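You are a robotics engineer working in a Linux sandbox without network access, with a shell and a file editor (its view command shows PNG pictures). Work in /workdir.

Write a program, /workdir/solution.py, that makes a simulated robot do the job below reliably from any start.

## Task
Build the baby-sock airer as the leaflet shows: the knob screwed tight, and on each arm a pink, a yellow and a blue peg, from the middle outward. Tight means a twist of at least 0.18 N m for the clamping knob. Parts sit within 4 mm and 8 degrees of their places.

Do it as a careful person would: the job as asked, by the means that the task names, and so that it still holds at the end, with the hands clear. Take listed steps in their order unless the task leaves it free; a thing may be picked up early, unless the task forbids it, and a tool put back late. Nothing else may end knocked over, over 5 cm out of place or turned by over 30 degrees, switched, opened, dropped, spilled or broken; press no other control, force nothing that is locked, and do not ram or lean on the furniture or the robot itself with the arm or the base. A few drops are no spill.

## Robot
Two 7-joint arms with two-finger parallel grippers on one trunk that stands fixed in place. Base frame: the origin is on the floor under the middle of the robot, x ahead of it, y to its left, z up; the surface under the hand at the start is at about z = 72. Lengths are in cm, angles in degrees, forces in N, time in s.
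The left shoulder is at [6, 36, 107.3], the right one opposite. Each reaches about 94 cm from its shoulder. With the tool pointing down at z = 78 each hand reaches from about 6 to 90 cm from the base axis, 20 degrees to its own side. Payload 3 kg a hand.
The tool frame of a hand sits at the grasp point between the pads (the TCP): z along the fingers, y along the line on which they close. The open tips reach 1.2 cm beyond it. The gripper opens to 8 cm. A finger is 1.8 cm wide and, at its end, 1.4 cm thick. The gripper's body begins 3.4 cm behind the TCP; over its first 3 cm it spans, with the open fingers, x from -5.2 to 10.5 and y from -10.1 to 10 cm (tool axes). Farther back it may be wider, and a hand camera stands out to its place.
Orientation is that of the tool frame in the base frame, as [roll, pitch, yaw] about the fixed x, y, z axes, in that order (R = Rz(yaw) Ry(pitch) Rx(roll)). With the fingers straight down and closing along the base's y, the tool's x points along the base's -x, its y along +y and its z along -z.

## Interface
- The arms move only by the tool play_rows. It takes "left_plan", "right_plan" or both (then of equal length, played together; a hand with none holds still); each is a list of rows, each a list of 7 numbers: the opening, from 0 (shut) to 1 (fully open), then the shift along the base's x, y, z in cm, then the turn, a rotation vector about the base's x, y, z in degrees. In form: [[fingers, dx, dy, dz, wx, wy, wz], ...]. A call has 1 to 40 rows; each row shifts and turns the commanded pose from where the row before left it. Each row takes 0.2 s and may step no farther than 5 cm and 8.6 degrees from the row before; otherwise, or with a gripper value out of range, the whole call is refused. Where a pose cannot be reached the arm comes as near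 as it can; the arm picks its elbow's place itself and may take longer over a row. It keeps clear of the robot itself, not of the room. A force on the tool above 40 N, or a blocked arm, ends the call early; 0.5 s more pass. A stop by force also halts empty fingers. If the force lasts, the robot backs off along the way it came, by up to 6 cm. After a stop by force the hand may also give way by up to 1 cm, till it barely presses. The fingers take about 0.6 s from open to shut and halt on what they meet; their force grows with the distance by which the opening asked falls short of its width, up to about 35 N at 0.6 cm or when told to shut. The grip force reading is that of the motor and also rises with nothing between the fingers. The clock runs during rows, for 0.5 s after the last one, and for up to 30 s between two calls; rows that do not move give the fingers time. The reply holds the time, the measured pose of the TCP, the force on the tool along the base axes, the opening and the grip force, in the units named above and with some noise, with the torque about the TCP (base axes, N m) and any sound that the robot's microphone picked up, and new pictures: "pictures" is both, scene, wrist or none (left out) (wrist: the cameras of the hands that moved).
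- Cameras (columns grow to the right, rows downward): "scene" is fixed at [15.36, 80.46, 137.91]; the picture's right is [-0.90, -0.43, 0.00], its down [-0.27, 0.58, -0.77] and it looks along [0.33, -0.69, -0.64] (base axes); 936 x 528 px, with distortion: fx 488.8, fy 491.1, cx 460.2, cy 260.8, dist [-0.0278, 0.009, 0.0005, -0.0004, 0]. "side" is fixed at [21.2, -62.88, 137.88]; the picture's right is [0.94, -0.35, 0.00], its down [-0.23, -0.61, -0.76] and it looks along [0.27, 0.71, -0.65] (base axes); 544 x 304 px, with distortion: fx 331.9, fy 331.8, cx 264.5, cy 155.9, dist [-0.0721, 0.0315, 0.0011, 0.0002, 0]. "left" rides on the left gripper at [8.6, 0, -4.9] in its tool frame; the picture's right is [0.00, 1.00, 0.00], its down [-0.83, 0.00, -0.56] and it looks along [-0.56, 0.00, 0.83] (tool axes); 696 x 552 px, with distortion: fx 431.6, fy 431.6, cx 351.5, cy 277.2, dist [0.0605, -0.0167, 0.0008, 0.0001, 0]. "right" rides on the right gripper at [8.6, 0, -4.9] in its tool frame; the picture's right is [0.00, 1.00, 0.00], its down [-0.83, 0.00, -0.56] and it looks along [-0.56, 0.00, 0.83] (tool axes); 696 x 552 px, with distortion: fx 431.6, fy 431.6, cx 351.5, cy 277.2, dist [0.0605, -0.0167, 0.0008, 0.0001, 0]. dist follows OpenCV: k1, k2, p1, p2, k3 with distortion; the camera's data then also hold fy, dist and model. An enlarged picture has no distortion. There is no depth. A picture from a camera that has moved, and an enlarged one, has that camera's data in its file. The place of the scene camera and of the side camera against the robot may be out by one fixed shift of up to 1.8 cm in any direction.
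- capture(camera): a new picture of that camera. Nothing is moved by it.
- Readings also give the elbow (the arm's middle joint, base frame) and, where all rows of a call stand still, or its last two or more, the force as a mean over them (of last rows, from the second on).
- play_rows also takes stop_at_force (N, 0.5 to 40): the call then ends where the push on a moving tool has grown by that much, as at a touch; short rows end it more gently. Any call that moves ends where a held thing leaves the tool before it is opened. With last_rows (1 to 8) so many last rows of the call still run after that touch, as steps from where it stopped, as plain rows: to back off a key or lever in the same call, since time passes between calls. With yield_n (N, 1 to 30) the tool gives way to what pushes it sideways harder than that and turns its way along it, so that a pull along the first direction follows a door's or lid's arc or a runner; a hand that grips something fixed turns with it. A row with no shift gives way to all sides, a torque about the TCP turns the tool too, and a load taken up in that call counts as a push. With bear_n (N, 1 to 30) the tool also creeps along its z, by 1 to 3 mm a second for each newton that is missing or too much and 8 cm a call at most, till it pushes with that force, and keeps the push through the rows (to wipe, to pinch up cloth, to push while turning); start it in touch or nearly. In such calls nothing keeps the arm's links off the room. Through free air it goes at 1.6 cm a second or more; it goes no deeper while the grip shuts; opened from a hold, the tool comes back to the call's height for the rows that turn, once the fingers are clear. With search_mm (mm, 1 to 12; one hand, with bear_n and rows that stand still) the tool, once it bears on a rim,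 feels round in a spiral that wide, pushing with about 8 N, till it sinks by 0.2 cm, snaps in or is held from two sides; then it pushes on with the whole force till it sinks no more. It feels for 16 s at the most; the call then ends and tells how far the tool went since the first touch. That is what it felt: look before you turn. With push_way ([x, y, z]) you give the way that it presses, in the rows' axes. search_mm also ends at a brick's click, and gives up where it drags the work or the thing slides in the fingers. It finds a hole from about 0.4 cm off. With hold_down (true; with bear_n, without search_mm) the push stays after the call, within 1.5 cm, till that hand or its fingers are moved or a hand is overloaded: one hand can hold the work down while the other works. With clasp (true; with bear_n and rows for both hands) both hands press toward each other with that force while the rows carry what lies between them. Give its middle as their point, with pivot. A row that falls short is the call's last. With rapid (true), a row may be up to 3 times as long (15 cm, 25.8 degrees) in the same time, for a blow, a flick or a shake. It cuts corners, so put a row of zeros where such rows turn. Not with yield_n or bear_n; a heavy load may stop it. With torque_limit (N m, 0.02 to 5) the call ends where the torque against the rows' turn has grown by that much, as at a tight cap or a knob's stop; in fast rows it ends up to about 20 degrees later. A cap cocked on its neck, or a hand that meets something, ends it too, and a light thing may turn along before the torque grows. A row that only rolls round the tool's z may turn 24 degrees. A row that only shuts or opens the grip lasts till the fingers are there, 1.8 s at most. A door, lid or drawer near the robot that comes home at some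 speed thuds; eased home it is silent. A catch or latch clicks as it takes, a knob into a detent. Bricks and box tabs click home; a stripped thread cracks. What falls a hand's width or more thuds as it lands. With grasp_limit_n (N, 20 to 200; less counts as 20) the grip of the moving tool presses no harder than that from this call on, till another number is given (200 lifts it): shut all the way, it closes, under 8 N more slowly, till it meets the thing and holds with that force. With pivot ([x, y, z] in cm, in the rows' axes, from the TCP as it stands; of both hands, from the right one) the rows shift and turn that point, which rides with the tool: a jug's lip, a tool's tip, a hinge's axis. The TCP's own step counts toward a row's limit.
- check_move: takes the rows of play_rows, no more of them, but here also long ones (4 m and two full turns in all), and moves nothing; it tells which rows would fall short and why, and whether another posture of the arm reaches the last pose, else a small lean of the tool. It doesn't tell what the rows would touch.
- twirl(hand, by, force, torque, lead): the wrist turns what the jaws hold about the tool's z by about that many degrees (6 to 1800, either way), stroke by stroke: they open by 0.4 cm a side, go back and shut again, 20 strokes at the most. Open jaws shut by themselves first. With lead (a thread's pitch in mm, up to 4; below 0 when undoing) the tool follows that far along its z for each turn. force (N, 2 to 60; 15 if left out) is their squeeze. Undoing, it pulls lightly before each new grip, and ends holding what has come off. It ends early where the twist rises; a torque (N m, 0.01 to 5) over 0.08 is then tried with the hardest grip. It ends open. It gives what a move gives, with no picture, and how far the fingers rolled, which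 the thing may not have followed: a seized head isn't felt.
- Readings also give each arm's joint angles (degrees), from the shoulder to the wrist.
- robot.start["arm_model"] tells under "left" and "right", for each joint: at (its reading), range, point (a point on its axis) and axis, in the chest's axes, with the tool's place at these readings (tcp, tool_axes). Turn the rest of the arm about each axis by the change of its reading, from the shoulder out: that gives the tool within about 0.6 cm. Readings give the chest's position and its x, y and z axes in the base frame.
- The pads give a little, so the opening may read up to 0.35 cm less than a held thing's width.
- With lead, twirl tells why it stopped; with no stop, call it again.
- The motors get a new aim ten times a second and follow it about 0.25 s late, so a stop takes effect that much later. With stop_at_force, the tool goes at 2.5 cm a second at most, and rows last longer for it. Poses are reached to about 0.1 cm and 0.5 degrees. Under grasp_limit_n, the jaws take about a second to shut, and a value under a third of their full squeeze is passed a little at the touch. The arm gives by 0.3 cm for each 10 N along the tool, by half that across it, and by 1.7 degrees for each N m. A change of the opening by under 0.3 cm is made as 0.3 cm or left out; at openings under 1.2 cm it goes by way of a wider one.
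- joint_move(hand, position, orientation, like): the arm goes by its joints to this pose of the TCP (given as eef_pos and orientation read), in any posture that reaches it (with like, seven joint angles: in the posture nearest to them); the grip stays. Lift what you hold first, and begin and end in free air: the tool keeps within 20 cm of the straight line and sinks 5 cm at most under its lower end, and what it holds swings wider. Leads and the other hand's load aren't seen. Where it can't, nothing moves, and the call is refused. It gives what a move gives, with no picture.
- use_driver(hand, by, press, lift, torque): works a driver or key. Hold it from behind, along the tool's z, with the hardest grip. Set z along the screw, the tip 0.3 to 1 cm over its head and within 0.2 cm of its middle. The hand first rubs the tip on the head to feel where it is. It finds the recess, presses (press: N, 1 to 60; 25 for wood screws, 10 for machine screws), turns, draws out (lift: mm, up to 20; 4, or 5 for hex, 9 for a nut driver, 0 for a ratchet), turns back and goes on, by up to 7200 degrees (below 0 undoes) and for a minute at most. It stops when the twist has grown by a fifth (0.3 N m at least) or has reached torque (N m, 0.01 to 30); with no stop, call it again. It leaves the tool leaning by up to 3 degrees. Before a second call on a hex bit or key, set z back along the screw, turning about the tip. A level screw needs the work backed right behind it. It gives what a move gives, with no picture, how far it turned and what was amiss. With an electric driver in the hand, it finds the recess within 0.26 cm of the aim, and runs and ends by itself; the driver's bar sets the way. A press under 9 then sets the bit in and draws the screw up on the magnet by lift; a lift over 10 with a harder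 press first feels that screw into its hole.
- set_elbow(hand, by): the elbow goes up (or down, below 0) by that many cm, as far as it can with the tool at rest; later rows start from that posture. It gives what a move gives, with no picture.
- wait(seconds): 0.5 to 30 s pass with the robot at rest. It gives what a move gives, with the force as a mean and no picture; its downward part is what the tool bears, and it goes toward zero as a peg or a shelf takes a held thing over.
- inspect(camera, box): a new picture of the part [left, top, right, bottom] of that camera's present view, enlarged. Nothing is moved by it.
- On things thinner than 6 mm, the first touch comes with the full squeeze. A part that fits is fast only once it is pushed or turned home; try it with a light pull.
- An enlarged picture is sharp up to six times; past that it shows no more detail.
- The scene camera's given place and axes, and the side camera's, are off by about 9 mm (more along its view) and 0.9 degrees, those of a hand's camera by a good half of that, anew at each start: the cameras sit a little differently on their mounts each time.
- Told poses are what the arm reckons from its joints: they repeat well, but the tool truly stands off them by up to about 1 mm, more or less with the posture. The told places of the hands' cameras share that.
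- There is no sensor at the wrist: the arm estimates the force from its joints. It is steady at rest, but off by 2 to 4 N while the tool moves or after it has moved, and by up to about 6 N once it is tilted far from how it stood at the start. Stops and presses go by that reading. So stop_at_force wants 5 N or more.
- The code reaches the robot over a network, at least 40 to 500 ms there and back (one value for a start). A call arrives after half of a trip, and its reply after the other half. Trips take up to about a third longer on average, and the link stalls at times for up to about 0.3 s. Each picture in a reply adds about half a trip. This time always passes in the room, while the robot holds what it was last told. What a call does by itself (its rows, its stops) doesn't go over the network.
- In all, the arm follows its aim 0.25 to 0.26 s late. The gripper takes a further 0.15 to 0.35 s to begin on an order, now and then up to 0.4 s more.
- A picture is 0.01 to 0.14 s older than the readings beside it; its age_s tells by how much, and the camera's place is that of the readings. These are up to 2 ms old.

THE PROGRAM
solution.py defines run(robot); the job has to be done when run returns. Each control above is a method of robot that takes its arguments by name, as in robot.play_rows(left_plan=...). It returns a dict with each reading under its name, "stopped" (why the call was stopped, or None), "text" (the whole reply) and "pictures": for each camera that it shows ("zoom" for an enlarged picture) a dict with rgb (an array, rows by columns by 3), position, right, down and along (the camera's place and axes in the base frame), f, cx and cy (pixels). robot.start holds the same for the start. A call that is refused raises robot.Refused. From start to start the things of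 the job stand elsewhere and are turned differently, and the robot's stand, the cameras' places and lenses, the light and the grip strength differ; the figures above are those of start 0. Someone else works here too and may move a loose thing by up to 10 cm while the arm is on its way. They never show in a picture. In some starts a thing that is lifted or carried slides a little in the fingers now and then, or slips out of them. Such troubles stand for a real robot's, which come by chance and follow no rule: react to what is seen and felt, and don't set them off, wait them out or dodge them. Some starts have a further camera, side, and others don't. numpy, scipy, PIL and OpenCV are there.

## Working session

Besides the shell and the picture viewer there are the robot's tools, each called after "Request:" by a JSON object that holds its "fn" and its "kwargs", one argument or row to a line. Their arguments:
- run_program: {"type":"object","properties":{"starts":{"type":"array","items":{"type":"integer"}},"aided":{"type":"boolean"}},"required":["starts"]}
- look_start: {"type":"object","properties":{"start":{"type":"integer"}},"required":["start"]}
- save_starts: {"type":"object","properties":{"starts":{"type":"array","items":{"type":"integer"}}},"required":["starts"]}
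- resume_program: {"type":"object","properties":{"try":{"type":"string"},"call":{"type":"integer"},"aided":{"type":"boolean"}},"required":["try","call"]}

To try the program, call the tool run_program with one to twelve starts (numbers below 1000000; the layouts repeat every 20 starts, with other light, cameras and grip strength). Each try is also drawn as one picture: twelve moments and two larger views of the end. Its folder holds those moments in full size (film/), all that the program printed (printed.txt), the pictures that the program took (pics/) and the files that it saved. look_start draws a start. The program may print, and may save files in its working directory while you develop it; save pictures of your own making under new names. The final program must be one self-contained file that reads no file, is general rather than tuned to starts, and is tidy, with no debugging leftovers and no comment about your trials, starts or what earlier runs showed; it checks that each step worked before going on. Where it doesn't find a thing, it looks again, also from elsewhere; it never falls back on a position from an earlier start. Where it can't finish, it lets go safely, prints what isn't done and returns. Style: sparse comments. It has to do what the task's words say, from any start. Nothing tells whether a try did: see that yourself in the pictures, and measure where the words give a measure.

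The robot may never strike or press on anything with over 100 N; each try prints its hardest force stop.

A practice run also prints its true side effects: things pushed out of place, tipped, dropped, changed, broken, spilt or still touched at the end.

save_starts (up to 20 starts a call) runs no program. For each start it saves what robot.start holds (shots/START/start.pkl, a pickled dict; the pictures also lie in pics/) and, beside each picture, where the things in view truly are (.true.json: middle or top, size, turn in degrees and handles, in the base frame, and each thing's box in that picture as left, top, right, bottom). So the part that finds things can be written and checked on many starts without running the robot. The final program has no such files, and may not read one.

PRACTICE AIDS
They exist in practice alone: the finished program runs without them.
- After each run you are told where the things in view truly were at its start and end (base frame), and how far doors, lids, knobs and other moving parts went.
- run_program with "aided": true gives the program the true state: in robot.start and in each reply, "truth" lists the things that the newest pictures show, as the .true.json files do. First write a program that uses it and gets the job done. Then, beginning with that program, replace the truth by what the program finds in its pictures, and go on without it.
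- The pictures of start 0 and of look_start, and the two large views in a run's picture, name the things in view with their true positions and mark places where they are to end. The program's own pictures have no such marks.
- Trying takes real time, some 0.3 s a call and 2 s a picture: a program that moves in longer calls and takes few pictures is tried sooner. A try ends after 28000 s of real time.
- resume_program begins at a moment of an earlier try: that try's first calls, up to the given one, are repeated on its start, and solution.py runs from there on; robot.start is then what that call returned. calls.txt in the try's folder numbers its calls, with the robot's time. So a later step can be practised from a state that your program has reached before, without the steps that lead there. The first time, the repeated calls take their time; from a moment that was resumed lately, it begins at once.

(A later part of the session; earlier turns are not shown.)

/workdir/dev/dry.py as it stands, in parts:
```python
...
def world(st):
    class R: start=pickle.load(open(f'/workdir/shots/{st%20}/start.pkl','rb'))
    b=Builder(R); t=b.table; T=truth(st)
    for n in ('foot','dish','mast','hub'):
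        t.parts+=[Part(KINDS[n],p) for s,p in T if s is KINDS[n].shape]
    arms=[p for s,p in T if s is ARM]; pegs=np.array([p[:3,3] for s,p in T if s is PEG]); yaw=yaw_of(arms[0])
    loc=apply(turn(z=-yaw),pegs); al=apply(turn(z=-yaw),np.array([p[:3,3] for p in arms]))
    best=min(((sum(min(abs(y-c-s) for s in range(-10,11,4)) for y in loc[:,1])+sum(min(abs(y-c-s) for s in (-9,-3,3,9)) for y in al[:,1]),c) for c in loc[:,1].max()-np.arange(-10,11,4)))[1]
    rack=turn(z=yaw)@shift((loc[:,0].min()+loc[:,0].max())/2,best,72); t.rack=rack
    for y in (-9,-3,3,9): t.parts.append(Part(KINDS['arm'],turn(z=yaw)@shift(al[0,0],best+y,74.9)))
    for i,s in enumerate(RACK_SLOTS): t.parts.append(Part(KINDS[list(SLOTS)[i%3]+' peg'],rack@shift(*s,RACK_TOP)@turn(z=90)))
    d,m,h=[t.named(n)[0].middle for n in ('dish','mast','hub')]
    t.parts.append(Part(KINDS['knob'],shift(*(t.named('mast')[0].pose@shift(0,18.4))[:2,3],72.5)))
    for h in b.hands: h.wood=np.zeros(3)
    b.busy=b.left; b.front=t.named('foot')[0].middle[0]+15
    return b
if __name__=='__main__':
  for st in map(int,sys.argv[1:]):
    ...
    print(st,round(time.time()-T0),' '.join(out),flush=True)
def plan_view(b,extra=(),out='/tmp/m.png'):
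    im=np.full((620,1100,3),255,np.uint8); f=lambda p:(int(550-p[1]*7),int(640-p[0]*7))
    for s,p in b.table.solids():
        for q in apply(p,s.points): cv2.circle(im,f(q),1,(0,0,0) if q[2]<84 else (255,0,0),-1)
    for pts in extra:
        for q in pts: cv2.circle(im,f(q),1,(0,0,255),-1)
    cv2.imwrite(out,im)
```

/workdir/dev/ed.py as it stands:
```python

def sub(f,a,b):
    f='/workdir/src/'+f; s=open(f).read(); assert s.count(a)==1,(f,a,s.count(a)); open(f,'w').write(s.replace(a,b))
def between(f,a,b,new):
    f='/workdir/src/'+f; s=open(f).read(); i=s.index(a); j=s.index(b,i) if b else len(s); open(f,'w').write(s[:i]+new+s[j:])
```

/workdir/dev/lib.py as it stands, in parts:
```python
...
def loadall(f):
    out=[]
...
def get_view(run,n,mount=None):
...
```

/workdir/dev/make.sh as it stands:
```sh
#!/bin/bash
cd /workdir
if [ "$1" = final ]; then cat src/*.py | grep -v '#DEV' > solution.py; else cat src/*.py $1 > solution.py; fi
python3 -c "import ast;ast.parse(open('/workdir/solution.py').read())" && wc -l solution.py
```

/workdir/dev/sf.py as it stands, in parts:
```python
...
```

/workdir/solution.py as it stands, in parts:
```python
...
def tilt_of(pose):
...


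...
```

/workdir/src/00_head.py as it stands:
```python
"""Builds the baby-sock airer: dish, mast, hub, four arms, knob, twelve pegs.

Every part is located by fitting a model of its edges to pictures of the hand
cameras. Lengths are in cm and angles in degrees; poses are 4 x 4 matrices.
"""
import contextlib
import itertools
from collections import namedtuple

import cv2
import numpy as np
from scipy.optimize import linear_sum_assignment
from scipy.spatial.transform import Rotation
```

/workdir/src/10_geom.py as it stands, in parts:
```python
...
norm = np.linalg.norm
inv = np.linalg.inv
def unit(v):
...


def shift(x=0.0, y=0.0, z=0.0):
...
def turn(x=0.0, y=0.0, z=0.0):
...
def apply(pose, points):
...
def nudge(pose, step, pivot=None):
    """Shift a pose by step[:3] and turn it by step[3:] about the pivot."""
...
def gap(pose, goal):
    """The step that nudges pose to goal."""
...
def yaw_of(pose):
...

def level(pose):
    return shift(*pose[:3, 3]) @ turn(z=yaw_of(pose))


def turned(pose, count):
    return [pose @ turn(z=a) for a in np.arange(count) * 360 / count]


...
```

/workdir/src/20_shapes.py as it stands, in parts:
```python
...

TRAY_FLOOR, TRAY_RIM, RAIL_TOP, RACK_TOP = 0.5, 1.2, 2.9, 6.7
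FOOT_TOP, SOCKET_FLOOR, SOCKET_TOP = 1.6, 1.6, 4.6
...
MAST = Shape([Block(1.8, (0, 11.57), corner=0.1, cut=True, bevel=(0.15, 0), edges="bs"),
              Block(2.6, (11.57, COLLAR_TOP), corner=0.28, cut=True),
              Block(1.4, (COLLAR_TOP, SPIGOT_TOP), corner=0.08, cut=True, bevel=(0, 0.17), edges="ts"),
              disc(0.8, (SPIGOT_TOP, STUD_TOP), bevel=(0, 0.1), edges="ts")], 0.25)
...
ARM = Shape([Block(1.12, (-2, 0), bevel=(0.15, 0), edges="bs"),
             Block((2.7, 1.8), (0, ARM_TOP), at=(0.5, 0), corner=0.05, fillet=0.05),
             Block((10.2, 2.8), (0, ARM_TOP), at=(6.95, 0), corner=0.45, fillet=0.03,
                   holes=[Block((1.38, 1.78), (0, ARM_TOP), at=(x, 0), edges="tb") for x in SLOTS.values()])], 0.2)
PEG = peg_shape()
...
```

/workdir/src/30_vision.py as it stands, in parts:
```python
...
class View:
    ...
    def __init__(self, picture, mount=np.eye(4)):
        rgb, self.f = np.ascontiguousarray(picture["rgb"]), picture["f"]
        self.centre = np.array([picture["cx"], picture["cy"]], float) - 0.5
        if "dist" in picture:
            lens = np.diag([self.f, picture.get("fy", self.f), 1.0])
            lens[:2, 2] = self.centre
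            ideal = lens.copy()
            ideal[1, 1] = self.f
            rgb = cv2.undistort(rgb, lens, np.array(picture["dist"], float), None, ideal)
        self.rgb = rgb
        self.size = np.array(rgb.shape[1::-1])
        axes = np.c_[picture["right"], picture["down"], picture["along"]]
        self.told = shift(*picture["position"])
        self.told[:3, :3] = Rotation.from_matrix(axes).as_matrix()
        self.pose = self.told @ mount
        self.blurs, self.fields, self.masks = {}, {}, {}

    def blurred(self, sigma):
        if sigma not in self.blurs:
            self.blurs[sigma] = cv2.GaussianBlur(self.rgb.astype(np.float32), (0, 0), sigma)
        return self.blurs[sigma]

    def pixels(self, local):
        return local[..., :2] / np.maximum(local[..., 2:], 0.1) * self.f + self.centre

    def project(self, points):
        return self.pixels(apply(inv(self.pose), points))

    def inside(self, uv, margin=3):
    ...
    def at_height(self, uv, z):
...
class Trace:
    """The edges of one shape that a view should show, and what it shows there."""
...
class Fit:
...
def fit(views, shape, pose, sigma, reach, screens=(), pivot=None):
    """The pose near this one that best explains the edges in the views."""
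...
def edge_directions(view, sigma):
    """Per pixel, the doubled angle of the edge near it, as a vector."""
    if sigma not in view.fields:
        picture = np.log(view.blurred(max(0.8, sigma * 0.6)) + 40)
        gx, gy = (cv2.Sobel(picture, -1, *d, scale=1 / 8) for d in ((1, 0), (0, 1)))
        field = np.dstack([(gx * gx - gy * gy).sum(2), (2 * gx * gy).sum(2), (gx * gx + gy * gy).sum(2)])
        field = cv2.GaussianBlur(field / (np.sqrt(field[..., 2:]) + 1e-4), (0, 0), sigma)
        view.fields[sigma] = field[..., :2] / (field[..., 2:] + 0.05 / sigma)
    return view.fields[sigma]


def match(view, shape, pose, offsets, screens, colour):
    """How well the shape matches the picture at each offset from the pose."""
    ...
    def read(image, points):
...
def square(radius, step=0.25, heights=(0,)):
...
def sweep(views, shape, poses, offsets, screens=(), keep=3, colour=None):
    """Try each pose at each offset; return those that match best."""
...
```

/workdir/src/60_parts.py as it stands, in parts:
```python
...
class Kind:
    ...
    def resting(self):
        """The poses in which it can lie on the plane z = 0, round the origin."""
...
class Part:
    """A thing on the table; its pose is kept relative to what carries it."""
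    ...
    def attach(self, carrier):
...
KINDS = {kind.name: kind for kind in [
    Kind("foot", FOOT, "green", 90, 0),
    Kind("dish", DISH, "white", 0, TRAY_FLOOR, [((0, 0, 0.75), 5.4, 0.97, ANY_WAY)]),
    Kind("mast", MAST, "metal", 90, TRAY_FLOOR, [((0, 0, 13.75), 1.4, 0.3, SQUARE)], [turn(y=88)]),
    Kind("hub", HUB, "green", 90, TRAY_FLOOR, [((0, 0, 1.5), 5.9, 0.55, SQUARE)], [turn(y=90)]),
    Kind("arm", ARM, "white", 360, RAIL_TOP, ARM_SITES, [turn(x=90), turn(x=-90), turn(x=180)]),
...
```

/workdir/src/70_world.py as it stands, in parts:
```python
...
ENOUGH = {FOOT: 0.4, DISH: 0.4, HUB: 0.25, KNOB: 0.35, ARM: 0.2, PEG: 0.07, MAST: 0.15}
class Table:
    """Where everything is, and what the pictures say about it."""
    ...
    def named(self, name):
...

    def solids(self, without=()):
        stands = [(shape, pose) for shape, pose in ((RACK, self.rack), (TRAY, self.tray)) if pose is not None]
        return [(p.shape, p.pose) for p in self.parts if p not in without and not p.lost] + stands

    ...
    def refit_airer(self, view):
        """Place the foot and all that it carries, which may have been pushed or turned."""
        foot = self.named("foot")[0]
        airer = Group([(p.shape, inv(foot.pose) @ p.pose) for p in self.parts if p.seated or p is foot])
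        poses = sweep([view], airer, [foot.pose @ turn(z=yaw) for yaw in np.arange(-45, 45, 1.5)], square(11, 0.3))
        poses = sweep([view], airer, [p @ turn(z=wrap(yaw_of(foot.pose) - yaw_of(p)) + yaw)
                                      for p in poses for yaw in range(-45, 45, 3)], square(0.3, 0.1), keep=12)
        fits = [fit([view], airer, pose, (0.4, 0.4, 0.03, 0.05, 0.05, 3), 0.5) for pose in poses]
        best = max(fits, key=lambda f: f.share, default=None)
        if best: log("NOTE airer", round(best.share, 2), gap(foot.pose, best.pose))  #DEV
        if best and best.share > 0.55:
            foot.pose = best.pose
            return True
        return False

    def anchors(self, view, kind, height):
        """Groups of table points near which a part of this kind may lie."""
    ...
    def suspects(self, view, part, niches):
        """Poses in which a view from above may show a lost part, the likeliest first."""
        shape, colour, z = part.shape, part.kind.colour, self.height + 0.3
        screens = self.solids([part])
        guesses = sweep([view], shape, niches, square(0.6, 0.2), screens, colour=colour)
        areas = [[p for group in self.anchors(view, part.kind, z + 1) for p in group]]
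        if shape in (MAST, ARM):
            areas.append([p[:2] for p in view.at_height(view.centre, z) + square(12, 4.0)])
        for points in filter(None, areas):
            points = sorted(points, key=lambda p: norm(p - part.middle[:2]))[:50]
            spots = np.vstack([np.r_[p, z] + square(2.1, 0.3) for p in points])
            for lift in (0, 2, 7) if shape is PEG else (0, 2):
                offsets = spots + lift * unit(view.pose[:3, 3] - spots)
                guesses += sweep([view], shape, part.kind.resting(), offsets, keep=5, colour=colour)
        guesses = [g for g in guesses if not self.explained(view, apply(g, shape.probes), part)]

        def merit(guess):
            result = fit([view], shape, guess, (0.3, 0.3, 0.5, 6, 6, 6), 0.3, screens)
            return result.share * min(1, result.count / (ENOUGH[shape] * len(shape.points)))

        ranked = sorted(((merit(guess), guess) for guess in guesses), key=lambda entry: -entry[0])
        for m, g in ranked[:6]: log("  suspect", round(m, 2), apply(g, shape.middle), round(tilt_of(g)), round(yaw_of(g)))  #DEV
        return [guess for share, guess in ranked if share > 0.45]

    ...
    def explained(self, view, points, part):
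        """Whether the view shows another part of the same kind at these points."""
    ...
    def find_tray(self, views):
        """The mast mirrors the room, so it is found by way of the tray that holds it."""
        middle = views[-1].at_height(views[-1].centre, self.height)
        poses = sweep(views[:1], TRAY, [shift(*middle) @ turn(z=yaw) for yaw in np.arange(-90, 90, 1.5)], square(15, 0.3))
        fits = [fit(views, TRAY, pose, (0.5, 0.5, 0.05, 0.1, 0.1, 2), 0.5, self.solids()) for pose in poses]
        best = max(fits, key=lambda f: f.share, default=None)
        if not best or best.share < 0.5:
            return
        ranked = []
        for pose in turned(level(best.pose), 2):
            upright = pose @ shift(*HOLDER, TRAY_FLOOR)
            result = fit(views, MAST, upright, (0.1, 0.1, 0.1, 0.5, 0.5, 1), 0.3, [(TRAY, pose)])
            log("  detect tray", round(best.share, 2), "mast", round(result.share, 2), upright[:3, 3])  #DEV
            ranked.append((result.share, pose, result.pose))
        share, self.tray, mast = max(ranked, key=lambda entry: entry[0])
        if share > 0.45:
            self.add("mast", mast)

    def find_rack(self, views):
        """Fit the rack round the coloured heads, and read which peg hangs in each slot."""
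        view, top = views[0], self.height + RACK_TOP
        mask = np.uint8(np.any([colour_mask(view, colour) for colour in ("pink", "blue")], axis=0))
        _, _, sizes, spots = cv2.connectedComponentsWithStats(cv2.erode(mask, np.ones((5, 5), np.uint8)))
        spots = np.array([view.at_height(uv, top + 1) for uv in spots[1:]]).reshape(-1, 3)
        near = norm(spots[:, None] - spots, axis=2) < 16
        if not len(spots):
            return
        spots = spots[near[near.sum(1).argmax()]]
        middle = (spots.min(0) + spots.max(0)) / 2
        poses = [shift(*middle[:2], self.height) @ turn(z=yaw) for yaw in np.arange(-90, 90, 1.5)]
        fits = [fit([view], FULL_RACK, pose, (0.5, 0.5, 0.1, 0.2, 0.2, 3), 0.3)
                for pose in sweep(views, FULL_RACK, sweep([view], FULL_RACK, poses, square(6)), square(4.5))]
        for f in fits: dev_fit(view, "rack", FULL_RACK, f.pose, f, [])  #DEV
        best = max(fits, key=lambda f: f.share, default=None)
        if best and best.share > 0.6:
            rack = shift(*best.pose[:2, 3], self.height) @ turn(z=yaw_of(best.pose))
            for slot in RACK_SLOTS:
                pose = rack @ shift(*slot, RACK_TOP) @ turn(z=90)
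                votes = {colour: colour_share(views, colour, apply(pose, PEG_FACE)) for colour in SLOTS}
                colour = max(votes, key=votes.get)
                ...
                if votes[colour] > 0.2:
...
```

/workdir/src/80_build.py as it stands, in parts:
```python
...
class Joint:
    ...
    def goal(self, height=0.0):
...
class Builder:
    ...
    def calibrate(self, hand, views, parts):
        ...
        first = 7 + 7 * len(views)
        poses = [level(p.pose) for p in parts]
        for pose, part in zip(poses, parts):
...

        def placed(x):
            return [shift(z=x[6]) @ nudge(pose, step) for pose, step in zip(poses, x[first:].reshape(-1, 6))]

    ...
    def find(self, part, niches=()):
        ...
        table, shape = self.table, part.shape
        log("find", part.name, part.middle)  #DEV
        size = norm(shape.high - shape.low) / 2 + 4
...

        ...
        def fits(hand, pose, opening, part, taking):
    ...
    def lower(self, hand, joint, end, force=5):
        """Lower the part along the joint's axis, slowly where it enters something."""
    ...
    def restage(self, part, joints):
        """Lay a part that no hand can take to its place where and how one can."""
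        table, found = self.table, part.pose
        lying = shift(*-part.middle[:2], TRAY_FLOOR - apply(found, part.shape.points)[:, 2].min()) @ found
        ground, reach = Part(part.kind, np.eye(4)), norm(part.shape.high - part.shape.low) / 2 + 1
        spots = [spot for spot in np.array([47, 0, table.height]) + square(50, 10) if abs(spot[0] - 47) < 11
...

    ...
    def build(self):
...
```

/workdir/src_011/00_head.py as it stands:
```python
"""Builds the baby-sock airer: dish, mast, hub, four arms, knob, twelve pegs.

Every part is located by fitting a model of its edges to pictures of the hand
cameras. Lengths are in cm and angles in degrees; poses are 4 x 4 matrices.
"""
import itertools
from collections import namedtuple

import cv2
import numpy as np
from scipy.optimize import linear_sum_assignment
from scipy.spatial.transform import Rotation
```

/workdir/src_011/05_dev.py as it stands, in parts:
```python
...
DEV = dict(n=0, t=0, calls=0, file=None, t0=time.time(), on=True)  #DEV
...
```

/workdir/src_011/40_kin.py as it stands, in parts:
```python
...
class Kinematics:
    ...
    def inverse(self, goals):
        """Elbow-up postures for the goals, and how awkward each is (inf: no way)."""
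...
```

```bash
cd /workdir; cat > /tmp/e2.py <<'E'
exec(open('/workdir/dev/ed.py').read())
sub('20_shapes.py','0.5, 1.2, 2.9, 6.7','0.5, 1.05, 2.9, 6.7')
f='70_world.py'
sub(f,'turned(level(best.pose), 2)','turned(self.standing(best.pose), 2)')
sub(f,'rack = shift(*best.pose[:2, 3], self.height) @ turn(z=yaw_of(best.pose))','rack = self.standing(best.pose)')
sub(f,'''    def solids(''','''    def standing(self, pose, over=0.0):
        """The pose set level, this high over the table."""
        return shift(*pose[:2, 3], self.height + over) @ turn(z=yaw_of(pose))

    def solids(''')
between(f,'        poses = sweep([view], airer, [p @ turn(z=wrap','        fits = [fit([view], airer','''        poses += [nudge(foot.pose, np.r_[gap(foot.pose, pose)[:3], 0, 0, yaw])
                  for pose in poses[:1] for yaw in range(-40, 41, 10)]
''')
sub(f,'foot.pose = best.pose','foot.pose = self.standing(best.pose)')
between('10_geom.py','def level(','def turned','')
between('80_build.py','        poses = [level(p.pose)','\n        def placed','        poses = [table.standing(p.pose, p.kind.height) for p in parts]\n')
s=open('/workdir/dev/dry.py').read()
s=s.replace("    for h in b.hands: h.wood","    t.tray=t.named('mast')[0].pose@turn(z=90)@shift(8.8,8.57,-0.5)\n    for h in b.hands: h.wood")
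i=s.index("if __name__"); j=s.index("def plan_view")
s=s[:i]+'''def fake(b):
    b.survey=lambda:0
    def take(o):
        h,p,g,w=o[1:5]; b.busy=h
        h.aim=h.pose=p.pose@g; h.joints=h.arm.inverse(h.pose)[0][0]; p.attach(h); h.holds=p; h.width=w; h.opening=0
    def insert(h,j):
        h.pose=h.aim=j.goal(3)@inv(h.holds.local); h.joints=h.arm.inverse(h.pose)[0][0]
    def release(h,j):
        p=h.holds; p.attach(j.support); p.local=j.seat; h.holds=None
    b.take=take; b.insert=insert; b.release=b.screw=release; b.make_way=b.park=b.find_airer=b.look_over=lambda *a:1
if __name__=='__main__':
  for st in map(int,sys.argv[1:]):
    b=world(st); out=[]; fake(b); T0=time.time()
    log=lambda *a: out.append(f'{a[1][:1]}{a[2][0].upper()}{a[3]:.0f}'+(f's{a[-1]}' if a[-1] else '')+('t' if a[-3]<1.3 else '')+(f'x{a[-5][0]:.0f}' if a[1]=='arm' and abs(a[-5][0]-5.35)>.6 else '')) if a[0]=='choose' else 0
    try: b.build()
    except (Setback,Impasse) as e: out.append(str(e))
    print(st,round(time.time()-T0),' '.join(out),flush=True)
'''+s[j:]
open('/workdir/dev/dry.py','w').write(s)
E
python3 /tmp/e2.py; dev/make.sh; bash dev/dryall.sh
```

```text
1865 solution.py
0 6 dL0 mL3 hL1 aL2 aL3 aR3 aR2 kL2 pL1 pL1 pL3 pL3 yL1 yL2 yL2 yR2 bR1 bR1 bR1 bL3
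1 6 dL0 mL1 hL0 aR3 aR2 aR2 aR3 kL2 pR2 pR0 pR1 pR3 yR1 yR0 yR1 yR2 bR0 bR0 bR1 bR2
2 7 dL0 mL2 hL2 aR3 aR2 aR2 aR3 kL2 pL2 pL3 pR4 pR4 yR1 yR3 yR3 yR6 bR0 bR2 bR2 bR4
3 6 dL0 mL1 hL1 aL2 aL3 aR3 aR2 kL2 pL1 pL1 pR2 pR4 yR1 yR1 yR1 yR2 bR0 bR1 bR2 bR2
4 6 dL0 mL0 hL0 aR3 aR2 aR2 aR2 kL2 pR2 pR0 pR0 pR0 yR0 yR0 yR1 yR1 bR0 bR0 bR2 bR2
5 6 dL0 mL1 hL0 aL2 aL3 aR3 aR2 kL2 pL1 pL1 pR2 pR3 yR1 yR0 yR1 yR3 bR0 bR0 bR2 bR2
6 6 dL0 mL0 hL0 aR3 aR2 aR2 aR2 kL2 pL2 pL2 pR2 pR0 yR0 yR0 yR0 yR1 bR0 bR0 bR0 bR2
7 6 dL0 mL1 hL1 aL2 aL3 aR3 aR2 kL2 pL1 pL1 pR2 pR2 yR0 yR0 yR1 yR2 bR0 bR1 bR1 bR2
8 6 dL0 mL2 hL2 aL3 aR3 aR2 aR2 kL2 pR2 pR2 pR3 pR5 yR1 yR2 yR2 yR4 bR1 bR1 bR1 bR4
9 6 dL0 mL2 hL2 aL2 aR3 aR2 aR2 kL2 pL2 pL2 pR3 pR5 yR0 yR1 yR2 yR4 bR1 bR1 bR1 bL4
10 6 dL0 mL0 hL1 aR3 aR2 aR2 aR3 kL2 pR2 pR0 pR2 pR4 yR1 yR0 yR1 yR4 bR1 bR0 bR1 bR3
11 8 dL0 mL1 hL1 aL2 aL2 aR3 aR2 kL2 pL1 pL1 pR2 pR2 yR0 yR0 yR1 yR2 bR1 bR1 bR2 bR3
12 6 dL0 mL2 hL0 aL2 aL2 aR3 aR3 kL2 pL1 pL1 pR2 pR2 yR1 yR0 yR2 yR2 bR0 bR1 bL2 bL0
13 6 dL0 mL2 hL2 aL2 aL2 aL2 aL4 kL0 pL0 pL0 pL2 pL2 yL1 yL1 yL1 yL1 bL1 bL0 bL1 bL2
14 29 dL0 mL1 hL1 aL2 aL3 aR3 aR2 kL2 pL1 pR2 pR1 pR3 yR0 yR1 yR1 yR2 bR1 bR2 bR2 bR4
15 6 dL0 mL0 hL0 aL2 aR3 aR2 aR3 kL2 pL1 pL1 pR2 pR0 yR0 yR0 yR1 yR2 bR0 bR0 bL2 bL0
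16 6 dL0 mL2 hL1 aL2 aL2 aR3 aR3 kL2 pL1 pL1 pR2 pL4 yL1 yL1 yL2 yL2 bL0 bL0 bL2 bL2
17 6 dL0 mL1 hL0 aL2 aR3 aR2 aR2 kL2 pL1 pL2 pR2 pR3 yR1 yR0 yR1 yR2 bR0 bR0 bR1 bR2
18 6 dL0 mL0 hL0 aL2 aL2 aL2 aL4 kL3 pL1 pL1 pL1 pL1 yL0 yL1 yL1 yL1 bL0 bL0 bL0 bL1
19 6 dL0 mL2 hL3 aR3 aR2 aR2 aR2 kL2 pL2 pL2 pR2 pR4 yR2 yR2 yL3 yL5 bL1 bL2 bL3 bR4
```

```bash
cd /workdir; grep -H "\] find\|FOUND" runs/*/log.txt | sed 's/  */ /g; s/.log.txt//' | cut -c6-120; grep -A4 "\] find" runs/011_start{5,19,6,10}/log.txt | grep -v "\] find" | cut -c1-80 | head -30
```

```text
008_start18:[36 97] find hub [42.77 59.27 73.53]
008_start18:[42 108] FOUND hub [42.05 51.82 73.56] tilt 0 yaw -5
008_start4:[16 47] find dish [62.91 35.07 73.44]
008_start4:[22 59] FOUND dish [62.26 32.16 73.35] tilt 0 yaw 0
011_start10:[16 38] find dish [50.27 34.68 76.01]
011_start10:[22 47] FOUND dish [50.2 35.6 73.34] tilt 0 yaw 0
011_start10:[67 128] find arm [ 52.55 -34.46 76.72]
011_start10:[75 153] FOUND arm [ 52.42 -34.33 74.38] tilt 0 yaw -7
011_start19:[248 665] find yellow peg [ 43.82 -11.38 86.62]
011_start5:[26 62] find mast [37.14 32.03 80.81]
011_start6:[52 116] find arm [ 60.44 -23.91 74.35]
011_start6:[64 150] FOUND arm [ 58.1 -26.83 73.93] tilt 18 yaw -4
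runs/011_start5/log.txt-[27 64]     . play_ l 4 [ 37.04  31.25 104.91] F [-0.7 -
runs/011_start5/log.txt-[29 76]     . play_ l 9 [35.33 43.15 93.3 ] F [ 0.6  0.5
runs/011_start5/log.txt-[31 80]     . play_ l 12 [30.12 44.61 93.26] F [ 0.1  0.
runs/011_start5/log.txt-[32 80]   fit 28 identify mast share 0.36 of 1159 moved 
--
runs/011_start19/log.txt-[249 668]     . play_ r 6 [ 44.49 -11.35 104.96] F [-0.
runs/011_start19/log.txt-[251 672]     . play_ r 9 [ 40.02 -49.86 107.95] F [ 1.
runs/011_start19/log.txt-[252 676]     . play_ l 12 [ 46.47  -0.26 104.66] F [0.
runs/011_start19/log.txt-[254 679]     . play_ r 4 [ 39.93 -65.93 107.98] F [-0.
--
runs/011_start6/log.txt-[53 119]     . play_ r 7 [ 61.24 -23.94 105.03] F [-1.6 
runs/011_start6/log.txt-[55 122]     . play_ r 5 [ 61.3   -7.87 105.06] F [-2.2 
runs/011_start6/log.txt-[57 125]     . play_ r 8 [ 61.12 -40.35 105.04] F [-2.2 
runs/011_start6/log.txt-[59 131]     . play_ r 20 [ 50.05 -23.2  105.04] F [-1.3
--
runs/011_start10/log.txt-[17 40]     . play_ l 7 [ 50.63  33.92 105.07] F [1.3 3
runs/011_start10/log.txt-[19 43]     . play_ l 6 [46.79 37.61 91.16] F [ 0.2 -0.
runs/011_start10/log.txt-[21 47]     . play_ l 12 [48.23 32.41 91.11] F [-0.8  2
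runs/011_start10/log.txt-[22 47]   fit 18 identify dish share 0.89 of 1143 moved
--
runs/011_start10/log.txt-[68 131]     . play_ r 7 [ 53.33 -34.43 104.98] F [ 0.9
runs/011_start10/log.txt-[70 134]     . play_ r 6 [ 57.24 -15.68 104.54] F [ 0.2
runs/011_start10/log.txt-[72 149]     . play_ r 7 [ 48.47 -34.48  91.74] F [ 0.5
runs/011_start10/log.txt-[74 153]     . play_ r 12 [ 52.35 -38.29  91.75] F [ 0.
```

```bash
cd /workdir; cat >> src/05_dev.py <<'E'
def dev_table(table, part, niches=()):  #DEV
    if DEV['on']: pickle.dump(dict(n=DEV['calls'], i=table.parts.index(part), niches=list(niches), rack=table.rack, tray=table.tray, height=table.height, parts=[(p.name, p.pose, p.lost, p.seated, p.home) for p in table.parts]), open('tables.pkl', 'ab'))  #DEV
E
python3 - <<'E'
exec(open('/workdir/dev/ed.py').read())
sub('80_build.py','log("find", part.name, part.middle)  #DEV','log("find", part.name, part.middle); dev_table(table, part, niches)  #DEV')
sub('80_build.py','''        table, found = self.table, part.pose
''','''        table, found = self.table, part.pose
        dev_table(table, part)  #DEV
''')
E
cat > /tmp/t5.py <<'E'
exec(open('/workdir/dev/lib.py').read())
for rn,n,name,at in [('011_start5',28,'mast',(37.14,32.03,72.5)),('011_start6',54,'arm',(55,-23.9,74.9)),('011_start10',69,'arm',(47,-34.4,77)),('011_start10',18,'dish',(50.2,34.7,75))]:
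    f=[f for f in loadall(f'/workdir/runs/{rn}/fits.pkl') if f['name']=='identify '+name][0]
    t=Table(); k=0
    for s,p in f['screens'][2:]:
        if s=='RACK': t.rack=p
        else: t.parts.append(Part(KINDS[s.lower() if s!='PEG' else 'pink peg'],p))
    part=Part(KINDS[name],shift(*at)); part.lost=True; t.parts.append(part)
    print(rn,n,name); t0=time.time(); v=get_view(rn,n); g=t.suspects(v,part,[part.home]); print(len(g),round(time.time()-t0))
E
python3 /tmp/t5.py; python3 dev/sf.py 011_start5 28 011_start6 54 011_start10 69 -raw
```

```text
011_start5 28 mast
  suspect 0.62 [28.135 20.239 73.487] 88 -87
  suspect 0.5 [28.544 21.294 75.293] 88 -87
  suspect 0.43 [32.102 41.248 75.46 ] 88 -92
  suspect 0.43 [31.535 39.639 73.487] 88 -97
  suspect 0.43 [32.102 41.248 75.46 ] 88 86
  suspect 0.41 [31.835 41.139 73.487] 88 86
2 8
011_start6 54 arm
0 1
011_start10 69 arm
  suspect 0.59 [ 52.2  -34.2   76.49] 0 0
1 1
011_start10 18 dish
  suspect 0.83 [50.119 35.685 73.185] 0 0
  suspect 0.57 [50.2   35.3   75.885] 0 0
  suspect 0.56 [50.272 35.883 75.17 ] 0 0
3 0
```

View /tmp/m.png

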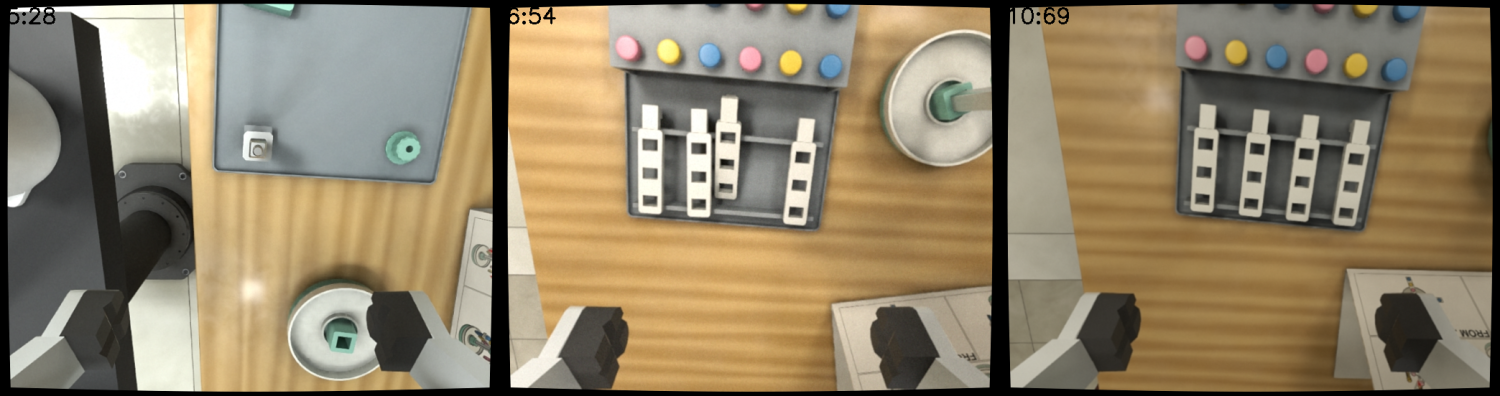

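```bash
cd /workdir; python3 - <<'E'
exec(open('/workdir/dev/ed.py').read())
sub('00_head.py','import itertools\n','import copy\nimport itertools\n')
f='30_vision.py'
sub(f,'''        self.blurs, self.fields, self.masks = {}, {}, {}
''','''        self.blurs, self.fields, self.masks = {}, {}, {}
        self.known = np.zeros(rgb.shape[:2], np.uint8)

    def without(self, solids):
        """This view, with the edges of the solids left out of all matching."""
        rest = copy.copy(self)
        rest.fields, rest.known = {}, self.known.copy()
        for shape, pose in solids:
            trace = Trace(self, shape, inv(self.pose) @ pose, solids)
            for u, v in trace.uv.round().astype(int).tolist():
                cv2.circle(rest.known, (u, v), round(0.3 * trace.scale), 1, -1)
        return rest
''')
sub(f,'''        field = cv2.GaussianBlur(field / (np''','''        field[view.known > 0] = 0
        field = cv2.GaussianBlur(field / (np''')
f='70_world.py'
between(f,'        areas = [[p for group','        def merit','''        points = sorted((np.r_[p, z] for group in self.anchors(view, part.kind, z + 1) for p in group),
                        key=lambda point: norm(point - part.middle))[:10]
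        if shape in (MAST, ARM):
            points = [*points[:4], *(view.at_height(view.centre, z) + square(9, 9))]
        rest = view.without(screens)
        for i, point in enumerate(points):
            if all(norm(point - other) > 2 for other in points[:i]):
                poses = [shift(*point) @ pose for pose in part.kind.resting()]
                lifts = np.outer((0, 2, 7) if shape is PEG else (0, 2), unit(view.pose[:3, 3] - point))
                offsets = (square(4.5, 0.3) + lifts[:, None]).reshape(-1, 3)
                guesses += sweep([rest], shape, poses, offsets, keep=4, colour=colour)
        guesses = [g for g in guesses if not self.explained(view, apply(g, shape.probes), part)]

''')
sub(f,'''            return result.share * min(1, result.count / (ENOUGH[shape] * len(shape.points)))
''','''            unexplained = match(rest, shape, result.pose, np.zeros((1, 3)), screens, colour)[0]
            return result.share * min(1, result.count / (ENOUGH[shape] * len(shape.points))) + unexplained
''')
sub(f,'for share, guess in ranked if share > 0.45]','for score, guess in ranked if score > 0.7]')
E
python3 /tmp/t5.py
```

```text
011_start5 28 mast
  suspect 1.36 [37.364 35.497 82.649] 0 0
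  suspect 1.36 [37.364 35.497 82.649] 0 84
  suspect 0.89 [28.035 24.039 73.487] 88 -87
  suspect 0.88 [28.035 24.039 73.487] 88 -92
  suspect 0.86 [28.482 26.013 75.378] 88 91
  suspect 0.84 [28.335 21.639 73.487] 88 -87
16 8
011_start6 54 arm
  suspect 1.37 [ 58.565 -26.766  73.79 ] 180 -7
  suspect 1.31 [ 58.6  -26.68  73.79] 0 -7
  suspect 1.31 [ 58.565 -26.766  73.79 ] 0 -7
  suspect 1.31 [ 58.6  -26.68  73.79] 0 0
  suspect 1.3 [ 58.565 -26.766  73.79 ] 0 0
  suspect 1.18 [ 61.6  -26.98  73.79] 180 180
13 27
011_start10 69 arm
  suspect 1.62 [ 52.462 -34.359  73.79 ] 0 -7
  suspect 1.62 [ 52.516 -34.255  73.79 ] 0 -7
  suspect 1.62 [ 52.562 -34.356  75.726] 0 -7
  suspect 1.49 [ 52.687 -34.356  75.789] 180 -7
  suspect 1.45 [ 52.534 -34.272  75.77 ] 180 -7
  suspect 1.45 [ 52.562 -34.356  75.726] 180 -7
29 30
011_start10 18 dish
  suspect 1.57 [50.419 35.685 73.185] 0 0
  suspect 1.23 [50.2   35.3   75.885] 0 0
2 0
```

```bash
cd /workdir; python3 - <<'E'
exec(open('/workdir/dev/ed.py').read())
f='30_vision.py'
between(f,'''    ranked.sort(key=lambda entry: -entry[0])
    kept = []''','        if all(norm(apply(pose','''    return distinct(shape, ranked, 0.1, keep)


def distinct(shape, ranked, least, keep):
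    """Of (score, pose) pairs, the best poses that differ from one another."""
    kept = []
    for score, pose in sorted(ranked, key=lambda entry: -entry[0]):
        if score < least or len(kept) == keep:
            break
''')
f='70_world.py'
between(f,'        ranked = sorted(((merit','    def identify','''        guesses = distinct(shape, [(merit(guess), guess) for guess in guesses], 0.75, 20)
        for g in guesses[:5]: log("  suspect", round(merit(g), 2), apply(g, shape.middle), round(tilt_of(g)), round(yaw_of(g)))  #DEV
        return guesses

''')
E
dev/make.sh; python3 -m pyflakes solution.py 2>&1 | head; sed -i 's/^for rn,n,name,at in \[.*/for rn,n,name,at in [("011_start10",18,"dish",(50.2,34.7,75))]:/' /tmp/t5.py; python3 /tmp/t5.py
```

```text
1888 solution.py
python3.13: No module named pyflakes
011_start10 18 dish
  suspect 1.57 [50.419 35.685 73.185] 0 0
  suspect 1.23 [50.2   35.3   75.885] 0 0
2 1
```

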